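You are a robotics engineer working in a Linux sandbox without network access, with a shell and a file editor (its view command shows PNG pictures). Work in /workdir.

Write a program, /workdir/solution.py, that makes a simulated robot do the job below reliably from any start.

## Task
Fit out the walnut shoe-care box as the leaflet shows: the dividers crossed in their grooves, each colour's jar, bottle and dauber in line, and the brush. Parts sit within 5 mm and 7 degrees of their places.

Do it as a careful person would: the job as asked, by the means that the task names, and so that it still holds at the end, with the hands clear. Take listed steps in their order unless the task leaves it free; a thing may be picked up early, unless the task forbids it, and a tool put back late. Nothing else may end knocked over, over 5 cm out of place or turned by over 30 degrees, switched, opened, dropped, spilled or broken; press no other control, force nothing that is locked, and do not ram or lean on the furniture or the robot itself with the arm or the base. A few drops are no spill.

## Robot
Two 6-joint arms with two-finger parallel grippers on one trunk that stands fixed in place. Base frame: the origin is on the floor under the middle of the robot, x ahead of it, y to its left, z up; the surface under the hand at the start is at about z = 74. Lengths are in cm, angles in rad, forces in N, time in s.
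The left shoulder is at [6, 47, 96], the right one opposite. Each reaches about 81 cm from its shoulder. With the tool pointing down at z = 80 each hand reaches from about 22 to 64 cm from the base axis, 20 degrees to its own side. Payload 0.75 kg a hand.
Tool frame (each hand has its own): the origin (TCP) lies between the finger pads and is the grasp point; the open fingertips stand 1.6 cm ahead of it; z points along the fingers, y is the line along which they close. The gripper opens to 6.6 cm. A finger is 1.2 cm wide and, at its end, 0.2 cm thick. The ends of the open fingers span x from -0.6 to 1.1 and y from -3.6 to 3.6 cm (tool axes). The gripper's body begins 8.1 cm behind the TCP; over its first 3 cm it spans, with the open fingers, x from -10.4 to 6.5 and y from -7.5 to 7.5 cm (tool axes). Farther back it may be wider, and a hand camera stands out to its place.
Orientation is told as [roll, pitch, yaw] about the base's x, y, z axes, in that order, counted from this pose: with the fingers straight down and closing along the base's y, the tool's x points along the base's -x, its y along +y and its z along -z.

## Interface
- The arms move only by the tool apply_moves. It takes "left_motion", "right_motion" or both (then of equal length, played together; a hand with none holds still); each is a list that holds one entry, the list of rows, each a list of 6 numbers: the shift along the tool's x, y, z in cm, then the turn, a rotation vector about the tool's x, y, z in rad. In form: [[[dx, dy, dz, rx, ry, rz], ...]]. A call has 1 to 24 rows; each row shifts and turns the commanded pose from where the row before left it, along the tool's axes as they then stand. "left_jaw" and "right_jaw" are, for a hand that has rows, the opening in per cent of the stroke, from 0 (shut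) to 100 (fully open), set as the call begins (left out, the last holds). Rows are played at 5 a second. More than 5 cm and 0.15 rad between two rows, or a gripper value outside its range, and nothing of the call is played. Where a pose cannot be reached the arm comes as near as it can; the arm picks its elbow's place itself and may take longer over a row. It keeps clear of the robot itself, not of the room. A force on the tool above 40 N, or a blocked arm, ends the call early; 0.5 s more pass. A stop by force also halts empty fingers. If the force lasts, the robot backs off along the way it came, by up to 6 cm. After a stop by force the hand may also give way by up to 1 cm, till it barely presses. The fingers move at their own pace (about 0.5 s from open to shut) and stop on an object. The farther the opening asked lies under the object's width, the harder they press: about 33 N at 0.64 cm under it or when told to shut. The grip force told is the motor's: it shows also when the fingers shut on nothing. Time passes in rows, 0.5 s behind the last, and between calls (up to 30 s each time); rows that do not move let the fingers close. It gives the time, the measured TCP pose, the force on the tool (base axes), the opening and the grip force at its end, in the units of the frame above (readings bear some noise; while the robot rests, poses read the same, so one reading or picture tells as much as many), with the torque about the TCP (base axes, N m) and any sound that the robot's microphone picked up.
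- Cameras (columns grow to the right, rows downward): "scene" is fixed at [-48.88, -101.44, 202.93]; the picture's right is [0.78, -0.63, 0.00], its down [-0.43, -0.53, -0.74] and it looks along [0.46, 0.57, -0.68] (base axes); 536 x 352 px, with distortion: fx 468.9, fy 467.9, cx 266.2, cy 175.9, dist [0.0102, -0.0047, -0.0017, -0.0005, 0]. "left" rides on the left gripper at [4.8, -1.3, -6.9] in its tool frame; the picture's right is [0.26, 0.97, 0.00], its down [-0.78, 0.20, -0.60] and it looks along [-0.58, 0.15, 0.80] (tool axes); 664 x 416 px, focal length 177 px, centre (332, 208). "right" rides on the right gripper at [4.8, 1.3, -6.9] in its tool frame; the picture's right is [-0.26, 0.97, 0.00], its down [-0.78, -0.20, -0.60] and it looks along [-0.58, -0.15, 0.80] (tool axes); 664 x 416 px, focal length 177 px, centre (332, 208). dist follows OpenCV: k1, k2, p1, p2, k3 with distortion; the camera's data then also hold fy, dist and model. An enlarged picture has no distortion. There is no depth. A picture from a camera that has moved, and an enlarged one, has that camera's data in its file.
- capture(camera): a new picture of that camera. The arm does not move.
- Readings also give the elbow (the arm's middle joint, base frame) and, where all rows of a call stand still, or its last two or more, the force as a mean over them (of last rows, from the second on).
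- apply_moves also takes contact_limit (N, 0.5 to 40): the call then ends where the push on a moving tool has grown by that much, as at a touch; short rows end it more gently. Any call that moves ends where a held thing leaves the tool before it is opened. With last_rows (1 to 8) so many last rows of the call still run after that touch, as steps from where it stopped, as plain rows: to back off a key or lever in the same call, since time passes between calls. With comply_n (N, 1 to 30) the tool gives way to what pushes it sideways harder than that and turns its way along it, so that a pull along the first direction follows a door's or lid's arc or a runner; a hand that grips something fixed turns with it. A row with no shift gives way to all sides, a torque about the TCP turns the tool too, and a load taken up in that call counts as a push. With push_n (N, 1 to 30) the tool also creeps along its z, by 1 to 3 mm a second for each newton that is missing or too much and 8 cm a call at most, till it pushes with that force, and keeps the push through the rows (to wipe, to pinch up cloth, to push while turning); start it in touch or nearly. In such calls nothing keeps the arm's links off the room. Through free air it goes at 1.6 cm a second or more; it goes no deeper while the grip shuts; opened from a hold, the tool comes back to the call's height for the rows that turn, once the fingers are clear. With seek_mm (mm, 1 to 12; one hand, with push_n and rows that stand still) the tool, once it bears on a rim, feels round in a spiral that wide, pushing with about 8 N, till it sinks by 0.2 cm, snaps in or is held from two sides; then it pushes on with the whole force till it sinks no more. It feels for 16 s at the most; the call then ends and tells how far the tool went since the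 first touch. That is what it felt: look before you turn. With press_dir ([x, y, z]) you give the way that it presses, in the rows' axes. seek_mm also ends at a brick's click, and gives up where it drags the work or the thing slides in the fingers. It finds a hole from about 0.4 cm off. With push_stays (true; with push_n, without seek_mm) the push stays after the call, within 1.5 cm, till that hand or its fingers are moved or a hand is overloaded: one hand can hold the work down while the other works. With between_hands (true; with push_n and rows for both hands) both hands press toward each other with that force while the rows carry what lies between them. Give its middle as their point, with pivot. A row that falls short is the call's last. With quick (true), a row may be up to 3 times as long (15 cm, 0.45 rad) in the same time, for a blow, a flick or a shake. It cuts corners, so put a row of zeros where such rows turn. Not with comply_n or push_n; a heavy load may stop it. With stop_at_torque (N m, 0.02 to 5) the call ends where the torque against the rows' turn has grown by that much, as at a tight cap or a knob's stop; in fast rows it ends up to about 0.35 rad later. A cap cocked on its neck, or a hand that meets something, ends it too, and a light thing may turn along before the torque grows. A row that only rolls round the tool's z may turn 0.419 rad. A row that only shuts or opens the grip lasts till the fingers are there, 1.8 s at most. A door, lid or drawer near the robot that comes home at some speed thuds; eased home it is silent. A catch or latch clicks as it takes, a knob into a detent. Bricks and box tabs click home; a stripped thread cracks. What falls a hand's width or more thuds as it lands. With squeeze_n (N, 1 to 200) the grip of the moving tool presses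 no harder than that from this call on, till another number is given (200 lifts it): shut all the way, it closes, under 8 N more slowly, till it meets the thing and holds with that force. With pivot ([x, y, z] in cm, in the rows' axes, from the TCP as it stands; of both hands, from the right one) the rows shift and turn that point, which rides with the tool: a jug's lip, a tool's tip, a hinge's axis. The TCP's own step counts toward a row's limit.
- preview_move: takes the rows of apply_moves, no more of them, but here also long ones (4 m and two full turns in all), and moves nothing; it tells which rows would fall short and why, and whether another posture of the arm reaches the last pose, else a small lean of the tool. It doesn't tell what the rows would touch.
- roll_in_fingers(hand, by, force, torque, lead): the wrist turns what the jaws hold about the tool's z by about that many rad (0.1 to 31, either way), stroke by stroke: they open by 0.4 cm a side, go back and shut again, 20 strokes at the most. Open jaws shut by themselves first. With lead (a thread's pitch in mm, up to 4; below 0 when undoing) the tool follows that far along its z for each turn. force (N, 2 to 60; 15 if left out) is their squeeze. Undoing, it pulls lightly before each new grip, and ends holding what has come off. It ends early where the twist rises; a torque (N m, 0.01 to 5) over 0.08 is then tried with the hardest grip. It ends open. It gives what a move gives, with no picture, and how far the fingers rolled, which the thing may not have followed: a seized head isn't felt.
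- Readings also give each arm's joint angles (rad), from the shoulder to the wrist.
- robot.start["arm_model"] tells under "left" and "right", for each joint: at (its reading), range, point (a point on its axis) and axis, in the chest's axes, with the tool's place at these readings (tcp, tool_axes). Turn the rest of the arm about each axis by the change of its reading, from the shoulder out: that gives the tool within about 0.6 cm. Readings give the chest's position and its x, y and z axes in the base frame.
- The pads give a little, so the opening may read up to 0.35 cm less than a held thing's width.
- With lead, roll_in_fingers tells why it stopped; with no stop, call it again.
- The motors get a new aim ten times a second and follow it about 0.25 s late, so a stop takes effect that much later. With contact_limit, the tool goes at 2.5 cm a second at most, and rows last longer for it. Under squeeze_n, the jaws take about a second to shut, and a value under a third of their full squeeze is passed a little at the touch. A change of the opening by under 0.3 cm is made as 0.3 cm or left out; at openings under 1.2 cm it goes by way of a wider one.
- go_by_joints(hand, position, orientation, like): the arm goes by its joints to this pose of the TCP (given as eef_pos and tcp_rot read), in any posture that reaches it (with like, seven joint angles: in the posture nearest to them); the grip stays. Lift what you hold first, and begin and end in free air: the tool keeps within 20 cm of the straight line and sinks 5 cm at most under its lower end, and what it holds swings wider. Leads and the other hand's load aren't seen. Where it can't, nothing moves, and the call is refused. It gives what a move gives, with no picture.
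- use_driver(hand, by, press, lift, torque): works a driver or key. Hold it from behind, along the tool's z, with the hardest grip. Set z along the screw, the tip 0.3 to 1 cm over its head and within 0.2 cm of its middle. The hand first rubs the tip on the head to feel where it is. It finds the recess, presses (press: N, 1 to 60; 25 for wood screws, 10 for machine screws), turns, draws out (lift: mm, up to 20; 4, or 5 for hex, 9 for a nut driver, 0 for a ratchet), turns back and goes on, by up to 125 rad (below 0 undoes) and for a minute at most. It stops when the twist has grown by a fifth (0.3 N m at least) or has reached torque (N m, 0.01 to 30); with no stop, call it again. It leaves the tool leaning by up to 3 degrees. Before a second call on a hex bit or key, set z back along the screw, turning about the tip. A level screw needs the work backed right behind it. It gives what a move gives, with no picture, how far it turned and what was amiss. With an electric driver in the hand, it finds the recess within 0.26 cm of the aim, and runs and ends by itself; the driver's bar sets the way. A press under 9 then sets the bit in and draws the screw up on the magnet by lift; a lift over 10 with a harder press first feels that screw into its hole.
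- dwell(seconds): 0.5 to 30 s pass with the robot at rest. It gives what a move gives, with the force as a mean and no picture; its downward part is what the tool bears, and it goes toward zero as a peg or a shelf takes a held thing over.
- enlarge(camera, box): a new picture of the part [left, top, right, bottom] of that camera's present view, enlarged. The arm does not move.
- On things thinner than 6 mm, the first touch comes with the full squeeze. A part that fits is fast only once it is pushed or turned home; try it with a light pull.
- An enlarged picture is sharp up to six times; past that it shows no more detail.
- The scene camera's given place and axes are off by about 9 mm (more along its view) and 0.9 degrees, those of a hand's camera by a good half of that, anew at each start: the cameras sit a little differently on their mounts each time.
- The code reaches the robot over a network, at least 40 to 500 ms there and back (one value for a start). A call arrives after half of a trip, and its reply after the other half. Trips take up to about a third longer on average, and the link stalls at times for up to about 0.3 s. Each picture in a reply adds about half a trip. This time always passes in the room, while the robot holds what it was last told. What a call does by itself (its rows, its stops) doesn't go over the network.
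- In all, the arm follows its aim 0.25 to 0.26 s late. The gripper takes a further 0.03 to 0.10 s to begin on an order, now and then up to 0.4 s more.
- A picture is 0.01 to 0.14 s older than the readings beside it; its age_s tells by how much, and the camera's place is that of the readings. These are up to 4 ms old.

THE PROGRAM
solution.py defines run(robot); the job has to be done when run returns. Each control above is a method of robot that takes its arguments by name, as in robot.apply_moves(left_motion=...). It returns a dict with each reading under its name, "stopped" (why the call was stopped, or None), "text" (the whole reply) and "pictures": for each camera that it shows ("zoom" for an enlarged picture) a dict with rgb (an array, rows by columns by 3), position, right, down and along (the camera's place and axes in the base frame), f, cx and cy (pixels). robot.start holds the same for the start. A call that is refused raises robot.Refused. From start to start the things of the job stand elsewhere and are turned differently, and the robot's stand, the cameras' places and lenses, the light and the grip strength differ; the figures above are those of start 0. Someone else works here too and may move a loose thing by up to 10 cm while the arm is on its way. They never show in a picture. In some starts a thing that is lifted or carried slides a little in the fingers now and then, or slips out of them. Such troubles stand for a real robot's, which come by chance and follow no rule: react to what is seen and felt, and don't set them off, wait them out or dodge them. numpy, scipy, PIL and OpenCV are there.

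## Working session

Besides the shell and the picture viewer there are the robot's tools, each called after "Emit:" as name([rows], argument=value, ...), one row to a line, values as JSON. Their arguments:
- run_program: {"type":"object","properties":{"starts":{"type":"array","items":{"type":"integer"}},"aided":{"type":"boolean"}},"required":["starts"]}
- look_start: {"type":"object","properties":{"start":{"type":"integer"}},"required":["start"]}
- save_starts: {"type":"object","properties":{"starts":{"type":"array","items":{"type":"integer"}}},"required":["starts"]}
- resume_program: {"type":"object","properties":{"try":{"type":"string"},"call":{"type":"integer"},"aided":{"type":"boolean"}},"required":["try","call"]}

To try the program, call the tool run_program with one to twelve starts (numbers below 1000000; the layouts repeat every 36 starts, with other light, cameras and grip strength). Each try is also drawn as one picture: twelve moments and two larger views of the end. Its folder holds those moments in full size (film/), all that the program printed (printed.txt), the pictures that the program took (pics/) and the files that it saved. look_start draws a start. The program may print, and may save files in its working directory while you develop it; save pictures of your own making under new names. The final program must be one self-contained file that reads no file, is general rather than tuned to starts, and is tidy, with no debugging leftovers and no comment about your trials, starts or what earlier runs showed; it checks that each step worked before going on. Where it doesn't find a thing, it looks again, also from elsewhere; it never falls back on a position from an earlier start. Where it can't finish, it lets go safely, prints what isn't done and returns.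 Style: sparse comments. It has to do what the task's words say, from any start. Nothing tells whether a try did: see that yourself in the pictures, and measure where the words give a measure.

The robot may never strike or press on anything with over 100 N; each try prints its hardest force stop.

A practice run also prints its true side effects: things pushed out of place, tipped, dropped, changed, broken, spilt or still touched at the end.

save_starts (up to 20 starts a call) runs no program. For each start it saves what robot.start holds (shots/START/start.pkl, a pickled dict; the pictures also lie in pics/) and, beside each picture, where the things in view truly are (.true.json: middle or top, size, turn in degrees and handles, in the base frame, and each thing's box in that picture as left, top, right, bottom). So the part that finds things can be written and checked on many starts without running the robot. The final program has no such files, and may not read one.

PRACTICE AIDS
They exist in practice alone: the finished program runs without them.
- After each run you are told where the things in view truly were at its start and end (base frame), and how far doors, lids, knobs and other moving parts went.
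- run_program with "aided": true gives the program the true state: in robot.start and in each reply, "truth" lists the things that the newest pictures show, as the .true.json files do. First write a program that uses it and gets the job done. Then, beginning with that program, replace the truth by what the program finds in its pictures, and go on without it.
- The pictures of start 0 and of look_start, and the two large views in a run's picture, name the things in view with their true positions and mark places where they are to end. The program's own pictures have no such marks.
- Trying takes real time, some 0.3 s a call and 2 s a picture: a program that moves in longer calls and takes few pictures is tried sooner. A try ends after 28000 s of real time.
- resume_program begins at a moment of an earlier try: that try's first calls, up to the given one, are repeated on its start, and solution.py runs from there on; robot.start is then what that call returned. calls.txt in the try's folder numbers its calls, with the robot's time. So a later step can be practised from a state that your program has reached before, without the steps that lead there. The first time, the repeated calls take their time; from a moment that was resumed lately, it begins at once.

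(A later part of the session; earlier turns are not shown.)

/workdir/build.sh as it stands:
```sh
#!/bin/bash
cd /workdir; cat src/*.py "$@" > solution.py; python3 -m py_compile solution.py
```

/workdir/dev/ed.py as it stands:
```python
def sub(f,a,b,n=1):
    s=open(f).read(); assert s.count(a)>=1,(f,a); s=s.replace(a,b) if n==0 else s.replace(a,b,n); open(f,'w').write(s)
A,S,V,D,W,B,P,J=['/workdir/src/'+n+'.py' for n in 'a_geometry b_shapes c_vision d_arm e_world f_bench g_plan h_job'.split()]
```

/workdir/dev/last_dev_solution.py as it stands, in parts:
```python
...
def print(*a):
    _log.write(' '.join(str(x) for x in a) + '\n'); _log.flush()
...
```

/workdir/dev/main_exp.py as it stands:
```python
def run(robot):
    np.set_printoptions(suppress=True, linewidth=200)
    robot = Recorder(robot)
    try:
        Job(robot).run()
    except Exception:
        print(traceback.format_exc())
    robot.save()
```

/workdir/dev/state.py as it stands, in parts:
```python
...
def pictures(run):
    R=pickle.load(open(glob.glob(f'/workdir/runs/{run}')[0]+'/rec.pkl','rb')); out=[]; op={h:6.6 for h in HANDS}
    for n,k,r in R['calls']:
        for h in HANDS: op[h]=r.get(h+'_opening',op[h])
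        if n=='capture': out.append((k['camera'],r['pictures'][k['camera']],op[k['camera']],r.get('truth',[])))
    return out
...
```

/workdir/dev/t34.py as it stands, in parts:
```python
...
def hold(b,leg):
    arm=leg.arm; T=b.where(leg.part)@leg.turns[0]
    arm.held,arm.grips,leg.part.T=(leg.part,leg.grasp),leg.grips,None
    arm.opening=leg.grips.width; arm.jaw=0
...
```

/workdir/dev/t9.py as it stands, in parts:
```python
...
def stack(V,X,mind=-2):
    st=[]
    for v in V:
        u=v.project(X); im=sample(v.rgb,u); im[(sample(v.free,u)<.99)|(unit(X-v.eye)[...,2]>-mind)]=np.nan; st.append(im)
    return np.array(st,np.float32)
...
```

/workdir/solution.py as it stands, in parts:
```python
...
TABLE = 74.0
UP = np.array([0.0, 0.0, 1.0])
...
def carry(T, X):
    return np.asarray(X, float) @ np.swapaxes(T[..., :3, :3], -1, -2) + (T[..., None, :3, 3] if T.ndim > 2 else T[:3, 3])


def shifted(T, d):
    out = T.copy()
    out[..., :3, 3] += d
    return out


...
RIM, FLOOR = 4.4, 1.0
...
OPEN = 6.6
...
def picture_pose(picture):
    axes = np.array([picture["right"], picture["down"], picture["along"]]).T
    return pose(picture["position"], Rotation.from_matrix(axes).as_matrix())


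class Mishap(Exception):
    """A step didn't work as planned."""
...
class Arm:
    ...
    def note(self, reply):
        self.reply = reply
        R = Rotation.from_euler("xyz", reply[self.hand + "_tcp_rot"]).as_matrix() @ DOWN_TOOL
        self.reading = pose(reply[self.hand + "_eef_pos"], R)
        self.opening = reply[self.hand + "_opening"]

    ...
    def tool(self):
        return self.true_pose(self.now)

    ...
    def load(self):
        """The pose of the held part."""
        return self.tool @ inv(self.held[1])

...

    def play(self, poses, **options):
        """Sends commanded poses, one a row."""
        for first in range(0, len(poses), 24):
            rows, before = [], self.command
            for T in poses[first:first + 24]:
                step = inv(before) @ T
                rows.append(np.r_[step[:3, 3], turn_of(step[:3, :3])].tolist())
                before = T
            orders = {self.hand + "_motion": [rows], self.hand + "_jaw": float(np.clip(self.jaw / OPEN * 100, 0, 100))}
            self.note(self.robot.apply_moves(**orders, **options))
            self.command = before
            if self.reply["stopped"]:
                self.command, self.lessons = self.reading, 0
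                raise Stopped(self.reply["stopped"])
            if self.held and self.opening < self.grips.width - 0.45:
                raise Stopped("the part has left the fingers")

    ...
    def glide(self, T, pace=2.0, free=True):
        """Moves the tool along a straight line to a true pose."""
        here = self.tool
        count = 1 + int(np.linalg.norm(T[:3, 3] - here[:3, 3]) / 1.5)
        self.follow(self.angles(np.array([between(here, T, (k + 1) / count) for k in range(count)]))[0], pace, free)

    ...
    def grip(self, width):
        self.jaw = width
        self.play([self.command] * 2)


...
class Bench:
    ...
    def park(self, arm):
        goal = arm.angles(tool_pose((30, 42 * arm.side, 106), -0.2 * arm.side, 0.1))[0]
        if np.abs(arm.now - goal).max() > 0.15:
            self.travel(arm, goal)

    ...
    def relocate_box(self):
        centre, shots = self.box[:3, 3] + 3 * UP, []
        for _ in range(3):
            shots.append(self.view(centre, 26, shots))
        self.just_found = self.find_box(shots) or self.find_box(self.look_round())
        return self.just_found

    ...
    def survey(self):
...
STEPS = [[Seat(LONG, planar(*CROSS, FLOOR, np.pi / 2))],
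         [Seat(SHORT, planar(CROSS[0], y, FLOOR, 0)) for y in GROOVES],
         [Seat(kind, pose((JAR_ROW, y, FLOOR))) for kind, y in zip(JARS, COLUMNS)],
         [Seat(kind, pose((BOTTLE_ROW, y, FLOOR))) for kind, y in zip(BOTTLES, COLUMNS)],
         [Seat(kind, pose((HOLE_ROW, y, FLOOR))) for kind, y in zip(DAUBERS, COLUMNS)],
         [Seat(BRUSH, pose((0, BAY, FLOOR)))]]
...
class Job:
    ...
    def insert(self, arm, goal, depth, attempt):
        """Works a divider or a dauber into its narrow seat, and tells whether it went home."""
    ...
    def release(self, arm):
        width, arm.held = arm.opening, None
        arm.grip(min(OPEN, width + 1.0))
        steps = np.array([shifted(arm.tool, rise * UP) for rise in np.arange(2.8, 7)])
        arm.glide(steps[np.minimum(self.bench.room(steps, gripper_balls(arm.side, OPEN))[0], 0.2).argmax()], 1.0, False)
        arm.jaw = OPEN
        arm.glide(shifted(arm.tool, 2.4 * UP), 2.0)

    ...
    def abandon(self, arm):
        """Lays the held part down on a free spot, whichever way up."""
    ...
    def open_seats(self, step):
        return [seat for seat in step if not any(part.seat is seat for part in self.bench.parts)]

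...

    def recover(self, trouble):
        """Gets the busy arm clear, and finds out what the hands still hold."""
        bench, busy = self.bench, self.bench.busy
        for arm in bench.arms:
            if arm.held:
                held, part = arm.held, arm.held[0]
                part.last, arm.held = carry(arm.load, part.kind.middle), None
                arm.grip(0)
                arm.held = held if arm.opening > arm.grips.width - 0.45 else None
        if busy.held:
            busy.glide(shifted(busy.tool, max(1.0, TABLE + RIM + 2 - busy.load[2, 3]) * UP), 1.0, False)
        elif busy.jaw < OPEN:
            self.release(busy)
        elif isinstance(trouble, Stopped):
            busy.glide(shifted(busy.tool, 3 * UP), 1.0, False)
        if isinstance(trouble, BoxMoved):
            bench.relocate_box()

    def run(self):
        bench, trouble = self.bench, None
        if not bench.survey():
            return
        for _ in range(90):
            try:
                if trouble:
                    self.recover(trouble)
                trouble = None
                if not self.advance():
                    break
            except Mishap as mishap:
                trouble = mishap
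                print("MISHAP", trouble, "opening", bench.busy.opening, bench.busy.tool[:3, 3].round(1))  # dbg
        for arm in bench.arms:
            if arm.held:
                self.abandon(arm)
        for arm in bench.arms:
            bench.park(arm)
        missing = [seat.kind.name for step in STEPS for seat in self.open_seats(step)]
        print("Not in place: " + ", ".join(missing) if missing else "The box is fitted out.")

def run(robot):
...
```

View /workdir/view/a.png

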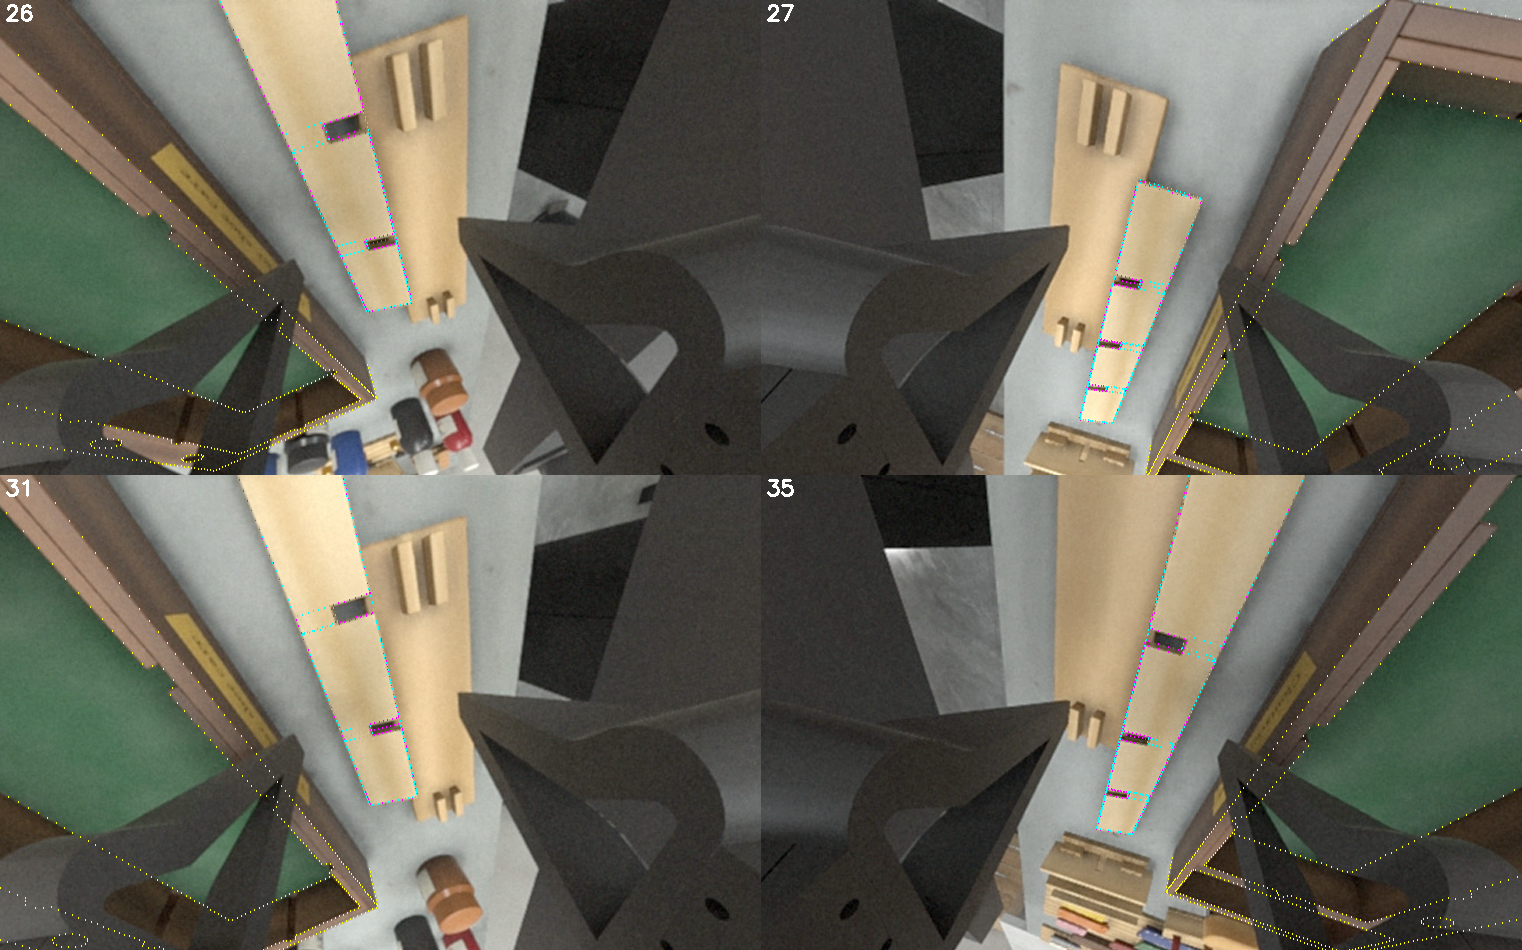

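```bash
cd /workdir && python3 - <<'EOF'
import sys,re; sys.path.insert(0,'dev')
from ed import *
s=open(J).read()
a=s.index('    def recover(self, trouble)')
s=s[:a]+'''    def recover(self, trouble):
        """Gets the busy arm clear and finds out what the hands still hold. Tells whether the work can go on."""
        bench, busy = self.bench, self.bench.busy
        if isinstance(trouble, Stopped):
            self.planner.failures.append((busy.hand, busy.tool))
        for arm in bench.arms:
            if arm.held:
                held, part = arm.held, arm.held[0]
                part.last, arm.held = carry(arm.load, part.kind.middle), None
                arm.grip(0)
                arm.held = held if arm.opening > arm.grips.width - 0.45 else None
        if busy.held:
            busy.glide(shifted(busy.tool, max(1.0, TABLE + RIM + 2 - busy.load[2, 3]) * UP), 1.0, False)
        elif busy.jaw < OPEN:
            self.release(busy)
        elif isinstance(trouble, Stopped):
            busy.glide(shifted(busy.tool, 3 * UP), 1.0, False)
        return not isinstance(trouble, BoxMoved) or bench.relocate_box() or bench.relocate_box()

    def finish(self):
        """Empties the hands and takes them clear."""
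        for arm in self.bench.arms:
            if arm.held:
                self.abandon(arm)
        for arm in self.bench.arms:
            self.bench.busy = arm
            self.bench.park(arm)
        return False

    def persist(self, step, turns):
        """Repeats a step, through mishaps, for as long as it has something to do."""
        trouble = None
        for _ in range(turns):
            try:
                if trouble and not self.recover(trouble):
                    return
                trouble = None
                if not step():
                    return
            except Mishap as mishap:
                trouble = mishap
                print("MISHAP", trouble, "opening", self.bench.busy.opening, self.bench.busy.tool[:3, 3].round(1))  # dbg

    def run(self):
        self.persist(lambda: not self.bench.survey(), 3)
        if self.bench.ground:
            self.persist(self.advance, 120)
        else:
            print("The box wasn't found.")
        self.persist(self.finish, 4)
        missing = [seat.kind.name for step in STEPS for seat in self.open_seats(step)]
        if missing:
            print("Not in place:", ", ".join(missing))
        else:
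            print("The box is fitted out." if STEPS[-1] in self.checked else "The last check of the box is missing.")
'''
open(J,'w').write(s)
sub(D,'''            self.note(self.robot.apply_moves(**orders, **options))
''','''            try:
                self.note(self.robot.apply_moves(**orders))
            except self.robot.Refused as refusal:
                raise Mishap(str(refusal)) from refusal
''')
sub(D,'def play(self, poses, **options):','def play(self, poses):')
EOF
cat > final.sh <<'EOF'
#!/bin/sh
# builds the final solution: no debugging lines
cd /workdir && cat src/*.py | grep -v '# dbg$' > solution.py && printf '\n\ndef run(robot):\n    Job(robot).run()\n' >> solution.py && python3 -c "import ast;ast.parse(open('solution.py').read())" && wc -l solution.py
EOF
chmod +x final.sh; cd dev; cat > t54.py <<'EOF'
from state import *
runs={}
for d in sorted(glob.glob('/workdir/runs/02[1-7]_*/rec.pkl')): runs[int(d.split('start')[1].split('/')[0])]=d.split('/')[3]
ims=[]
for n,run in sorted(runs.items()):
    P=pictures(run); t=[t for t in P[12][3]+P[16][3]+P[1][3] if 'box' in t['name']][0]; bx,by,_=t['centre']
    # plane of the leaflet
    ys,zs=np.meshgrid(np.arange(24,-24,-0.16),np.arange(30,-1,-0.16))
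    X=np.stack([bx+21+0.45*zs,by+ys,74+zs],-1); best=None
    for hand,p,_,_ in P[:20]:
        C=picture_pose(p); c=(X-C[:3,3])@C[:3,:3]; uv=np.array([p['cx'],p['cy']])+p['f']*c[...,:2]/np.maximum(c[...,2:],.5)
        ok=((uv[...,0]>0)&(uv[...,0]<664)&(uv[...,1]>0)&(uv[...,1]<215)&(c[...,2]>1))[40:,60:-60].mean()/np.linalg.norm(X[100,150]-C[:3,3])**.3
        if best is None or ok>best[0]: best=ok,uv,p
    im=cv2.remap(cv2.imdecode(best[2]['rgb'],1)[...,::-1].copy(),best[1].astype(np.float32),None,cv2.INTER_CUBIC)
    im=np.clip(im*1.25,0,255).astype(np.uint8); cv2.putText(im,str(n),(3,16),0,.6,(0,255,255),2); ims.append(im)
ims+=[ims[0]*0]*(-len(ims)%5)
cv2.imwrite('/workdir/view/a.png',np.vstack([np.hstack(ims[i:i+5]) for i in range(0,len(ims),5)]))
EOF
python3 t54.py
```

```text
(no output)
```

View /workdir/view/a.png

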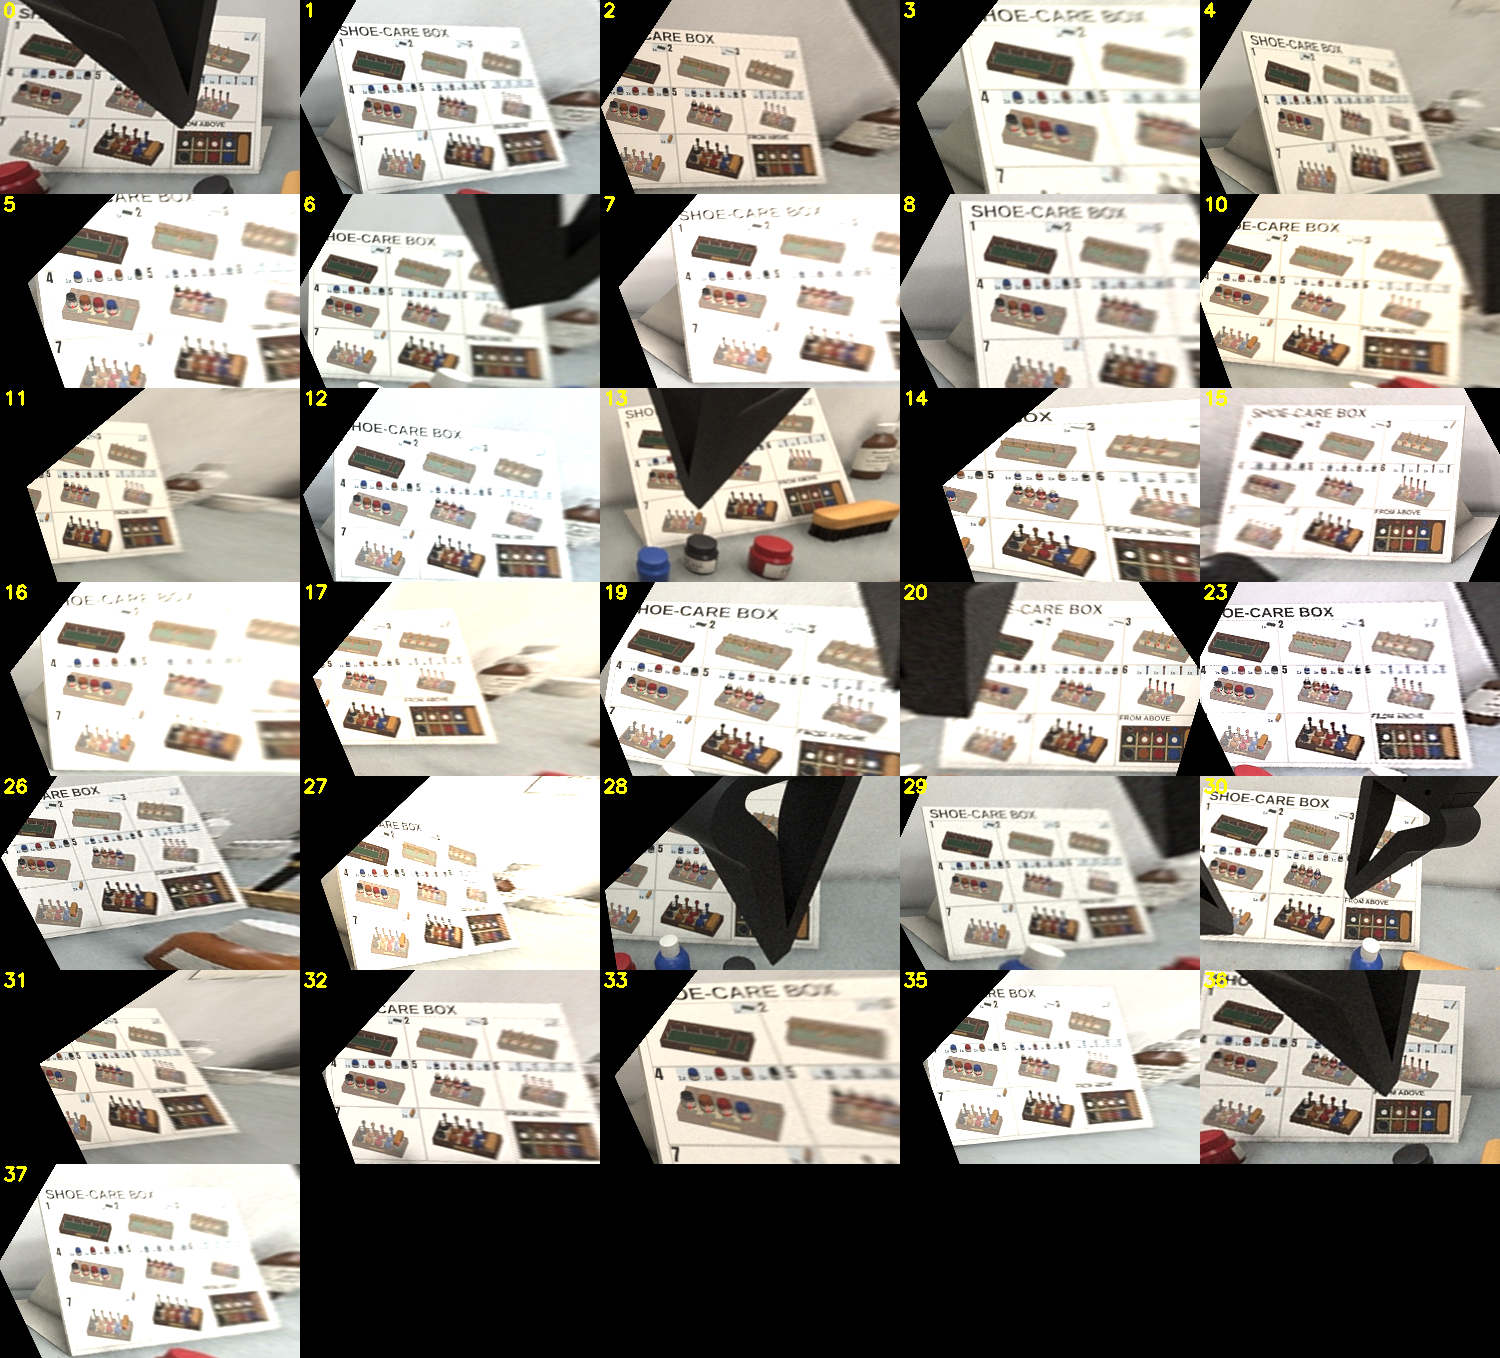

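```bash
cd /workdir && ./build.sh dev/hook.py dev/main_exp.py
```

```text
(no output)
```

Emit:
run_program(starts=[69,54,57,58,60,61,70,45], aided=true)

```text
start 69: the program ran to its end; ended at 1025 s after 546 calls; force stops 0; side effects: none; picture: runs/029_start69/film.png
truly, at the start (base frame, cm): walnut shoe-care box middle [48.9, -3.0, 76.2], turned 89.0 degrees; long divider middle [27.2, 4.0, 76.5], turned -80.0 degrees; short divider middle [28.6, -14.5, 76.5], turned 5.0 degrees; short divider middle [29.0, -18.7, 76.5], turned 5.0 degrees; short divider middle [29.4, -22.9, 76.5], turned 5.0 degrees; black polish jar middle [44.2, 24.7, 76.6], turned 171.0 degrees; black tint bottle middle [35.0, 34.6, 78.2], turned 17.0 degrees; black dauber middle [53.6, -26.1, 79.8], turned -88.0 degrees; brown polish jar middle [27.4, 20.9, 76.6], turned -122.0 degrees; brown tint bottle middle [59.9, 37.1, 78.2], turned -79.0 degrees; brown dauber middle [45.2, -26.4, 79.8], turned -88.0 degrees; red polish jar middle [52.3, 21.1, 76.6], turned 58.0 degrees; red tint bottle middle [25.6, 32.2, 78.2], turned 116.0 degrees; red dauber middle [41.0, -26.5, 79.8], turned -88.0 degrees; blue polish jar middle [35.6, 25.9, 76.6], turned -62.0 degrees; blue tint bottle middle [62.2, 28.4, 78.2], turned -59.0 degrees
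truly, at the end (base frame, cm): walnut shoe-care box middle [48.7, -3.2, 76.2], turned 89.0 degrees; long divider middle [49.8, -5.9, 76.7], turned -91.0 degrees; short divider middle [49.8, -6.0, 76.7], turned 179.0 degrees; short divider middle [49.7, -11.7, 76.7], turned -1.0 degrees; short divider middle [49.9, -0.1, 76.7], turned 179.0 degrees; black polish jar middle [52.5, -14.5, 77.6], turned 110.0 degrees; black tint bottle middle [46.8, -14.6, 79.2], turned 121.0 degrees; black dauber middle [42.4, -14.5, 80.2], turned -74.0 degrees; brown polish jar middle [52.6, -9.1, 77.6], turned 147.0 degrees; brown tint bottle middle [46.8, -8.9, 79.2], turned 161.0 degrees; brown dauber middle [42.5, -8.8, 80.2], turned -73.0 degrees; red polish jar middle [52.7, -3.1, 77.6], turned 117.0 degrees; red tint bottle middle [47.0, -3.1, 79.2], turned -146.0 degrees; red dauber middle [42.4, -2.9, 80.2], turned -44.0 degrees; blue polish jar middle [52.7, 2.7, 77.6], turned 162.0 degrees; blue tint bottle middle [47.3, 2.6, 79.2], turned -90.0 degrees

start 54: the program ran to its end; ended at 1028 s after 541 calls; force stops 0; side effects: none; picture: runs/029_start54/film.png
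truly, at the start (base frame, cm): walnut shoe-care box middle [49.0, -5.0, 76.2], turned -90.0 degrees; long divider middle [35.4, 0.1, 76.5], turned -97.0 degrees; short divider middle [32.9, -27.0, 76.5], turned 24.0 degrees; short divider middle [34.6, -30.8, 76.5], turned 24.0 degrees; short divider middle [36.2, -34.7, 76.5], turned 24.0 degrees; black polish jar middle [33.7, 18.3, 76.6], turned -35.0 degrees; black tint bottle middle [64.2, 33.3, 78.2], turned 79.0 degrees; black dauber middle [67.6, -34.0, 79.8], turned -82.0 degrees; brown polish jar middle [46.4, 30.5, 76.6], turned 20.0 degrees; brown tint bottle middle [57.2, 29.7, 78.2], turned -77.0 degrees; brown dauber middle [59.2, -35.2, 79.8], turned -82.0 degrees; red polish jar middle [52.6, 16.6, 76.6], turned -150.0 degrees; red tint bottle middle [36.5, 27.4, 78.2], turned 143.0 degrees; red dauber middle [55.1, -35.8, 79.8], turned -82.0 degrees; blue polish jar middle [74.8, 23.6, 76.6], turned -109.0 degrees; blue tint bottle middle [65.5, -2.1, 78.2], turned 10.0 degrees
truly, at the end (base frame, cm): walnut shoe-care box middle [49.0, -5.1, 76.2], turned -90.0 degrees; long divider middle [47.8, -2.4, 76.7], turned -90.0 degrees; short divider middle [47.8, -8.2, 76.7], turned 1.0 degrees; short divider middle [47.8, -2.4, 76.7], turned -179.0 degrees; short divider middle [47.8, 3.4, 76.7], turned -180.0 degrees; black polish jar middle [44.9, 6.2, 77.6], turned -4.0 degrees; black tint bottle middle [50.8, 6.4, 79.2], turned 50.0 degrees; black dauber middle [55.1, 6.5, 80.2], turned -34.0 degrees; brown polish jar middle [45.0, 0.5, 77.6], turned 51.0 degrees; brown tint bottle middle [50.9, 0.6, 79.2], turned -77.0 degrees; brown dauber middle [55.2, 0.6, 80.2], turned -82.0 degrees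; red polish jar middle [45.2, -5.6, 77.6], turned -120.0 degrees; red tint bottle middle [50.9, -5.3, 79.2], turned -96.0 degrees; red dauber middle [55.1, -5.1, 80.2], turned -96.0 degrees; blue polish jar middle [45.0, -11.3, 77.6], turned -139.0 degrees; blue tint bottle middle [50.8, -10.9, 79.2], turned 70.0 degrees

start 57: the program ran to its end; ended at 1010 s after 546 calls; force stops 0; side effects: none; picture: runs/029_start57/film.png
truly, at the start (base frame, cm): walnut shoe-care box middle [42.4, -6.3, 76.2], turned -94.0 degrees; long divider middle [26.0, -15.2, 76.5], turned -94.0 degrees; short divider middle [30.3, -32.3, 76.5], turned -17.0 degrees; short divider middle [29.1, -36.3, 76.5], turned -17.0 degrees; short divider middle [27.9, -40.3, 76.5], turned -17.0 degrees; black polish jar middle [25.3, 20.1, 76.6], turned -114.0 degrees; black tint bottle middle [25.8, 7.9, 78.2], turned -4.0 degrees; black dauber middle [56.4, -39.3, 79.8], turned -89.0 degrees; brown polish jar middle [62.2, 20.2, 76.6], turned -144.0 degrees; brown tint bottle middle [55.9, 30.8, 78.2], turned -56.0 degrees; brown dauber middle [48.0, -39.4, 79.8], turned -89.0 degrees; red polish jar middle [56.9, -14.0, 76.6], turned 16.0 degrees; red tint bottle middle [34.2, 21.8, 78.2], turned -169.0 degrees; red dauber middle [43.8, -39.5, 79.8], turned -89.0 degrees; blue polish jar middle [43.1, 19.6, 76.6], turned 174.0 degrees; blue tint bottle middle [57.2, 1.1, 78.2], turned 39.0 degrees
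truly, at the end (base frame, cm): walnut shoe-care box middle [42.4, -6.4, 76.2], turned -94.0 degrees; long divider middle [41.5, -3.5, 76.7], turned 86.0 degrees; short divider middle [41.1, -9.3, 76.7], turned -4.0 degrees; short divider middle [41.5, -3.5, 76.7], turned -4.0 degrees; short divider middle [41.9, 2.3, 76.7], turned 176.0 degrees; black polish jar middle [39.3, 5.4, 77.6], turned -118.0 degrees; black tint bottle middle [45.1, 4.9, 79.2], turned 8.0 degrees; black dauber middle [49.4, 4.6, 80.2], turned -123.0 degrees; brown polish jar middle [39.0, -0.7, 77.6], turned -164.0 degrees; brown tint bottle middle [44.7, -1.0, 79.2], turned -120.0 degrees; brown dauber middle [49.0, -1.1, 80.2], turned -93.0 degrees; red polish jar middle [38.7, -5.9, 77.6], turned 45.0 degrees; red tint bottle middle [44.2, -6.8, 79.2], turned -53.0 degrees; red dauber middle [48.5, -7.0, 80.2], turned -93.0 degrees; blue polish jar middle [38.0, -12.2, 77.6], turned 34.0 degrees; blue tint bottle middle [43.9, -12.2, 79.2], turned 125.0 degrees

start 58: the program ran to its end; ended at 1301 s after 542 calls; force stops 0; side effects: none; picture: runs/029_start58/film.png
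truly, at the start (base frame, cm): walnut shoe-care box middle [49.2, -14.3, 76.2], turned -91.0 degrees; long divider middle [32.5, -12.7, 76.5], turned -74.0 degrees; short divider middle [35.4, -35.0, 76.5], turned -6.0 degrees; short divider middle [35.0, -39.2, 76.5], turned -6.0 degrees; short divider middle [34.6, -43.4, 76.5], turned -6.0 degrees; black polish jar middle [61.8, 24.2, 76.6], turned 52.0 degrees; black tint bottle middle [63.5, 2.3, 78.2], turned -48.0 degrees; black dauber middle [64.5, -45.7, 79.8], turned -103.0 degrees; brown polish jar middle [33.2, 17.3, 76.6], turned 125.0 degrees; brown tint bottle middle [63.1, -17.4, 78.2], turned 44.0 degrees; brown dauber middle [56.3, -43.8, 79.8], turned -103.0 degrees; red polish jar middle [47.3, 16.6, 76.6], turned -22.0 degrees; red tint bottle middle [31.4, 29.1, 78.2], turned 67.0 degrees; red dauber middle [52.2, -42.9, 79.8], turned -103.0 degrees; blue polish jar middle [32.6, 9.0, 76.6], turned -151.0 degrees; blue tint bottle middle [47.2, 8.5, 78.2], turned -54.0 degrees
truly, at the end (base frame, cm): walnut shoe-care box middle [49.0, -14.3, 76.2], turned -90.0 degrees; long divider middle [47.9, -11.5, 76.7], turned -91.0 degrees; short divider middle [47.9, -17.4, 76.7], turned 0.0 degrees; short divider middle [47.9, -11.6, 76.7], turned 0.0 degrees; short divider middle [48.0, -5.8, 76.7], turned 0.0 degrees; black polish jar middle [45.1, -2.9, 77.6], turned 36.0 degrees; black tint bottle middle [51.0, -2.9, 79.2], turned -19.0 degrees; black dauber middle [55.3, -2.9, 80.2], turned -30.0 degrees; brown polish jar middle [45.2, -8.7, 77.6], turned -115.0 degrees; brown tint bottle middle [51.0, -8.6, 79.2], turned 58.0 degrees; brown dauber middle [55.3, -8.7, 80.2], turned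 -29.0 degrees; red polish jar middle [45.0, -14.4, 77.6], turned 37.0 degrees; red tint bottle middle [50.9, -14.4, 79.2], turned 6.0 degrees; red dauber middle [55.3, -14.5, 80.2], turned -74.0 degrees; blue polish jar middle [45.0, -20.0, 77.6], turned -122.0 degrees; blue tint bottle middle [51.0, -20.2, 79.2], turned -174.0 degrees

start 60: the program ran to its end; ended at 982 s after 550 calls; force stops 0; side effects: none; picture: runs/029_start60/film.png
truly, at the start (base frame, cm): walnut shoe-care box middle [46.3, 2.7, 76.2], turned -91.0 degrees; long divider middle [31.9, 0.0, 76.5], turned -77.0 degrees; short divider middle [33.1, -16.1, 76.5], turned 4.0 degrees; short divider middle [33.4, -20.3, 76.5], turned 4.0 degrees; short divider middle [33.7, -24.4, 76.5], turned 4.0 degrees; black polish jar middle [67.8, 30.9, 76.6], turned 174.0 degrees; black tint bottle middle [39.7, 33.4, 78.2], turned -26.0 degrees; black dauber middle [59.0, -29.1, 79.8], turned -90.0 degrees; brown polish jar middle [51.0, 31.2, 76.6], turned 180.0 degrees; brown tint bottle middle [58.8, 33.0, 78.2], turned -80.0 degrees; brown dauber middle [50.6, -29.0, 79.8], turned -90.0 degrees; red polish jar middle [64.9, 17.6, 76.6], turned 52.0 degrees; red tint bottle middle [33.2, 25.5, 78.2], turned 141.0 degrees; red dauber middle [46.4, -29.0, 79.8], turned -90.0 degrees; blue polish jar middle [49.0, 24.0, 76.6], turned -62.0 degrees; blue tint bottle middle [62.4, 8.6, 78.2], turned -127.0 degrees
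truly, at the end (base frame, cm): walnut shoe-care box middle [46.3, 2.6, 76.2], turned -91.0 degrees; long divider middle [45.2, 5.3, 76.7], turned -91.0 degrees; short divider middle [45.1, -0.5, 76.7], turned 179.0 degrees; short divider middle [45.2, 5.4, 76.7], turned 179.0 degrees; short divider middle [45.3, 11.1, 76.7], turned -1.0 degrees; black polish jar middle [42.6, 14.0, 77.6], turned 173.0 degrees; black tint bottle middle [48.3, 14.1, 79.2], turned -42.0 degrees; black dauber middle [52.7, 13.9, 80.2], turned 27.0 degrees; brown polish jar middle [42.5, 8.2, 77.6], turned -164.0 degrees; brown tint bottle middle [48.2, 8.1, 79.2], turned -111.0 degrees; brown dauber middle [52.6, 8.2, 80.2], turned 14.0 degrees; red polish jar middle [42.3, 2.4, 77.6], turned 65.0 degrees; red tint bottle middle [48.1, 2.4, 79.2], turned 64.0 degrees; red dauber middle [52.6, 2.4, 80.2], turned 28.0 degrees; blue polish jar middle [42.4, -3.6, 77.6], turned -138.0 degrees; blue tint bottle middle [48.1, -3.5, 79.2], turned 172.0 degrees

start 61: the program ran to its end; ended at 920 s after 494 calls; force stops 0; side effects: none; picture: runs/029_start61/film.png
truly, at the start (base frame, cm): walnut shoe-care box middle [43.0, 0.7, 76.2], turned -89.0 degrees; long divider middle [27.3, 4.1, 76.5], turned -100.0 degrees; short divider middle [31.2, -18.4, 76.5], turned 2.0 degrees; short divider middle [31.3, -22.6, 76.5], turned 2.0 degrees; short divider middle [31.5, -26.8, 76.5], turned 2.0 degrees; black polish jar middle [58.0, 5.2, 76.6], turned 96.0 degrees; black tint bottle middle [31.3, 23.4, 78.2], turned -46.0 degrees; black dauber middle [53.4, -27.0, 79.8], turned -75.0 degrees; brown polish jar middle [56.3, 19.3, 76.6], turned -113.0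 degrees; brown tint bottle middle [53.3, 31.8, 78.2], turned -151.0 degrees; brown dauber middle [45.2, -29.2, 79.8], turned -75.0 degrees; red polish jar middle [44.2, 31.8, 76.6], turned 26.0 degrees; red tint bottle middle [22.8, 20.7, 78.2], turned 132.0 degrees; red dauber middle [41.2, -30.3, 79.8], turned -75.0 degrees; blue polish jar middle [43.0, 22.3, 76.6], turned 82.0 degrees; blue tint bottle middle [35.0, 35.6, 78.2], turned -12.0 degrees
truly, at the end (base frame, cm): walnut shoe-care box middle [43.0, 0.7, 76.2], turned -89.0 degrees; long divider middle [41.8, 3.4, 76.7], turned -89.0 degrees; short divider middle [42.0, -2.4, 76.7], turned 1.0 degrees; short divider middle [41.8, 3.4, 76.7], turned -178.0 degrees; short divider middle [41.6, 9.2, 76.7], turned -178.0 degrees; black polish jar middle [38.8, 12.0, 77.6], turned 174.0 degrees; black tint bottle middle [44.5, 12.3, 79.2], turned -44.0 degrees; black dauber middle [49.0, 12.3, 80.2], turned -133.0 degrees; brown polish jar middle [39.0, 6.1, 77.6], turned -126.0 degrees; brown tint bottle middle [44.8, 6.3, 79.2], turned -179.0 degrees; brown dauber middle [49.0, 6.5, 80.2], turned 62.0 degrees; red polish jar middle [39.2, 0.3, 77.6], turned -80.0 degrees; red tint bottle middle [44.8, 0.5, 79.2], turned -136.0 degrees; red dauber middle [49.2, 0.8, 80.2], turned 47.0 degrees; blue polish jar middle [39.2, -5.4, 77.6], turned -6.0 degrees; blue tint bottle middle [45.0, -5.3, 79.2], turned -145.0 degrees

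start 70: the program ran to its end; ended at 885 s after 470 calls; force stops 0; side effects: none; picture: runs/029_start70/film.png
truly, at the start (base frame, cm): walnut shoe-care box middle [42.0, -8.3, 76.2], turned -88.0 degrees; long divider middle [28.8, -14.0, 76.5], turned -95.0 degrees; short divider middle [33.1, -30.6, 76.5], turned -22.0 degrees; short divider middle [31.5, -34.5, 76.5], turned -22.0 degrees; short divider middle [29.9, -38.4, 76.5], turned -22.0 degrees; black polish jar middle [58.5, -0.2, 76.6], turned 96.0 degrees; black tint bottle middle [57.8, 28.3, 78.2], turned -37.0 degrees; black dauber middle [56.1, -37.1, 79.8], turned -90.0 degrees; brown polish jar middle [27.5, 19.0, 76.6], turned 51.0 degrees; brown tint bottle middle [42.4, 25.0, 78.2], turned -141.0 degrees; brown dauber middle [47.7, -37.1, 79.8], turned -90.0 degrees; red polish jar middle [50.7, 11.4, 76.6], turned 11.0 degrees; red tint bottle middle [24.8, 34.9, 78.2], turned 117.0 degrees; red dauber middle [43.5, -37.1, 79.8], turned -90.0 degrees; blue polish jar middle [39.8, 15.1, 76.6], turned -53.0 degrees; blue tint bottle middle [62.2, 9.0, 78.2], turned 175.0 degrees
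truly, at the end (base frame, cm): walnut shoe-care box middle [42.1, -8.6, 76.2], turned -87.0 degrees; long divider middle [40.9, -5.9, 76.7], turned -87.0 degrees; short divider middle [41.1, -11.6, 76.7], turned 3.0 degrees; short divider middle [40.8, -5.8, 76.7], turned 3.0 degrees; short divider middle [40.6, 0.0, 76.7], turned -177.0 degrees; black polish jar middle [37.6, 3.0, 77.6], turned 157.0 degrees; black tint bottle middle [43.4, 2.9, 79.2], turned -65.0 degrees; black dauber middle [47.8, 3.1, 80.2], turned -134.0 degrees; brown polish jar middle [37.8, -3.2, 77.6], turned -22.0 degrees; brown tint bottle middle [43.6, -3.0, 79.2], turned 147.0 degrees; brown dauber middle [48.1, -2.7, 80.2], turned -133.0 degrees; red polish jar middle [38.1, -8.8, 77.6], turned -17.0 degrees; red tint bottle middle [43.9, -8.6, 79.2], turned -31.0 degrees; red dauber middle [48.3, -8.5, 80.2], turned -58.0 degrees; blue polish jar middle [38.6, -14.9, 77.6], turned -157.0 degrees; blue tint bottle middle [44.2, -14.5, 79.2], turned 177.0 degrees

start 45: the program ran to its end; ended at 1030 s after 487 calls; force stops 0; side effects: none; picture: runs/029_start45/film.png
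truly, at the start (base frame, cm): walnut shoe-care box middle [40.5, -13.6, 76.2], turned -90.0 degrees; long divider middle [27.3, -15.9, 76.5], turned -88.0 degrees; short divider middle [31.2, -33.6, 76.5], turned -2.0 degrees; short divider middle [31.1, -37.8, 76.5], turned -2.0 degrees; short divider middle [31.0, -42.0, 76.5], turned -2.0 degrees; black polish jar middle [51.5, 11.8, 76.6], turned -26.0 degrees; black tint bottle middle [30.9, 9.4, 78.2], turned -177.0 degrees; black dauber middle [53.2, -40.8, 79.8], turned -86.0 degrees; brown polish jar middle [43.9, 9.0, 76.6], turned 167.0 degrees; brown tint bottle middle [55.2, 4.4, 78.2], turned 80.0 degrees; brown dauber middle [44.9, -41.4, 79.8], turned -86.0 degrees; red polish jar middle [62.5, 20.6, 76.6], turned -49.0 degrees; red tint bottle middle [25.1, 20.9, 78.2], turned 14.0 degrees; red dauber middle [40.7, -41.7, 79.8], turned -86.0 degrees; blue polish jar middle [55.0, -3.9, 76.6], turned -162.0 degrees; blue tint bottle middle [39.4, 17.7, 78.2], turned 36.0 degrees
truly, at the end (base frame, cm): walnut shoe-care box middle [40.5, -13.6, 76.2], turned -90.0 degrees; long divider middle [39.4, -10.8, 76.7], turned -90.0 degrees; short divider middle [39.4, -16.6, 76.7], turned 0.0 degrees; short divider middle [39.5, -10.8, 76.7], turned 0.0 degrees; short divider middle [39.5, -5.1, 76.7], turned 0.0 degrees; black polish jar middle [36.5, -2.0, 77.6], turned -40.0 degrees; black tint bottle middle [42.2, -2.0, 79.2], turned 154.0 degrees; black dauber middle [46.8, -2.0, 80.2], turned -40.0 degrees; brown polish jar middle [36.8, -8.2, 77.6], turned -163.0 degrees; brown tint bottle middle [42.5, -8.1, 79.2], turned 80.0 degrees; brown dauber middle [46.7, -7.8, 80.2], turned -55.0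 degrees; red polish jar middle [36.7, -14.0, 77.6], turned -108.0 degrees; red tint bottle middle [42.4, -14.0, 79.2], turned 135.0 degrees; red dauber middle [46.8, -13.6, 80.2], turned -54.0 degrees; blue polish jar middle [36.7, -19.5, 77.6], turned -71.0 degrees; blue tint bottle middle [42.6, -19.4, 79.2], turned -114.0 degrees
```

```bash
cd /workdir; python3 dev/judge.py '029_*' | head -150; for d in runs/029_*; do echo $d; grep -c MISHAP $d/log.txt; tail -1 $d/log.txt; done
```

```text
== 029_start45 | The box is fitted out.
    worst [(0.34, 'blue tint bottle', 0), (0.39, 'brown polish jar', 0)] max tilt 0 13
== 029_start54 | The box is fitted out.
    262 STOP 326 stopped in row 8 (left hand): the held thing left the tool; the commanded pose is now the measured one
    263 MISHAP stopped in row 8 (left hand): the held thing left the tool; the commanded pose is now the measured one opening 0.0 [56.6 29
    269 find brown bottle 13 1.95 0 [56.91 30.33 78.03  0.    0.    1.  ]
    360 MISHAP the blue dauber isn't where it was opening 6.61 [ 63.  -34.6  89.9]
    366 find blue dauber 13 1.46 0 [ 62.96 -34.33  79.75  -0.14  -0.07   0.99]
    402 MISHAP the box isn't where it was opening 3.92 [ 46.6 -17.   85.3]
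    worst [(0.25, 'blue polish jar', 0), (0.41, 'red polish jar', 0)] max tilt 0 13
== 029_start57 | The box is fitted out.
    109 MISHAP the box isn't where it was opening 0.49 [38.7 -2.9 84.4]
    133 MISHAP the short divider can't be put down as it is held opening 0.49 [43.1 -3.2 84. ]
    worst [(0.48, 'red polish jar', 0), (26.84, 'blue dauber', 0)] max tilt 0 14
== 029_start58 | The box is fitted out.
    worst [(0.21, 'brown tint bottle', 0), (0.25, 'blue polish jar', 0)] max tilt 0 13
== 029_start60 | The box is fitted out.
    190 MISHAP the brown jar isn't where it was opening 6.58 [50.9 30.9 84.1]
    196 find brown jar 13 1.71 0 [51.21 36.47 76.49  0.    0.    1.  ]
    317 MISHAP the black dauber doesn't go down opening 2.04 [52.  2. 91.]
    worst [(0.16, 'brown polish jar', 0), (0.38, 'blue polish jar', 0)] max tilt 0 13
== 029_start61 | The box is fitted out.
    176 MISHAP the red jar isn't where it was opening 6.61 [44.4 32.3 83.8]
    182 find red jar 13 1.59 0 [41.21 36.64 76.49  0.    0.    1.  ]
    372 MISHAP the box isn't where it was opening 3.91 [ 41.5 -10.8  85.3]
    worst [(0.21, 'brown polish jar', 0), (0.27, 'red polish jar', 0)] max tilt 0 13
== 029_start69 | The box is fitted out.
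    252 MISHAP the red bottle isn't where it was opening 6.59 [26.4 31.7 86.8]
    258 find red bottle 13 2.05 0 [28.32 37.56 78.02  0.    0.    1.  ]
    worst [(0.22, 'black polish jar', 0), (0.35, 'blue tint bottle', 0)] max tilt 0 13
== 029_start70 | The box is fitted out.
    149 MISSING brown bottle 0.028631586602755783
    150 MISHAP something has moved opening 6.6 [40.2 14.5 83.9]
    156 find brown bottle 13 1.84 0 [36.74 22.24 78.08  0.    0.    1.  ]
    worst [(0.24, 'blue polish jar', 0), (0.39, 'black polish jar', 0)] max tilt 0 13
runs/029_start45
0
The box is fitted out.
runs/029_start54
3
The box is fitted out.
runs/029_start57
2
The box is fitted out.
runs/029_start58
0
The box is fitted out.
runs/029_start60
2
The box is fitted out.
runs/029_start61
2
The box is fitted out.
runs/029_start69
1
The box is fitted out.
runs/029_start70
1
The box is fitted out.
```

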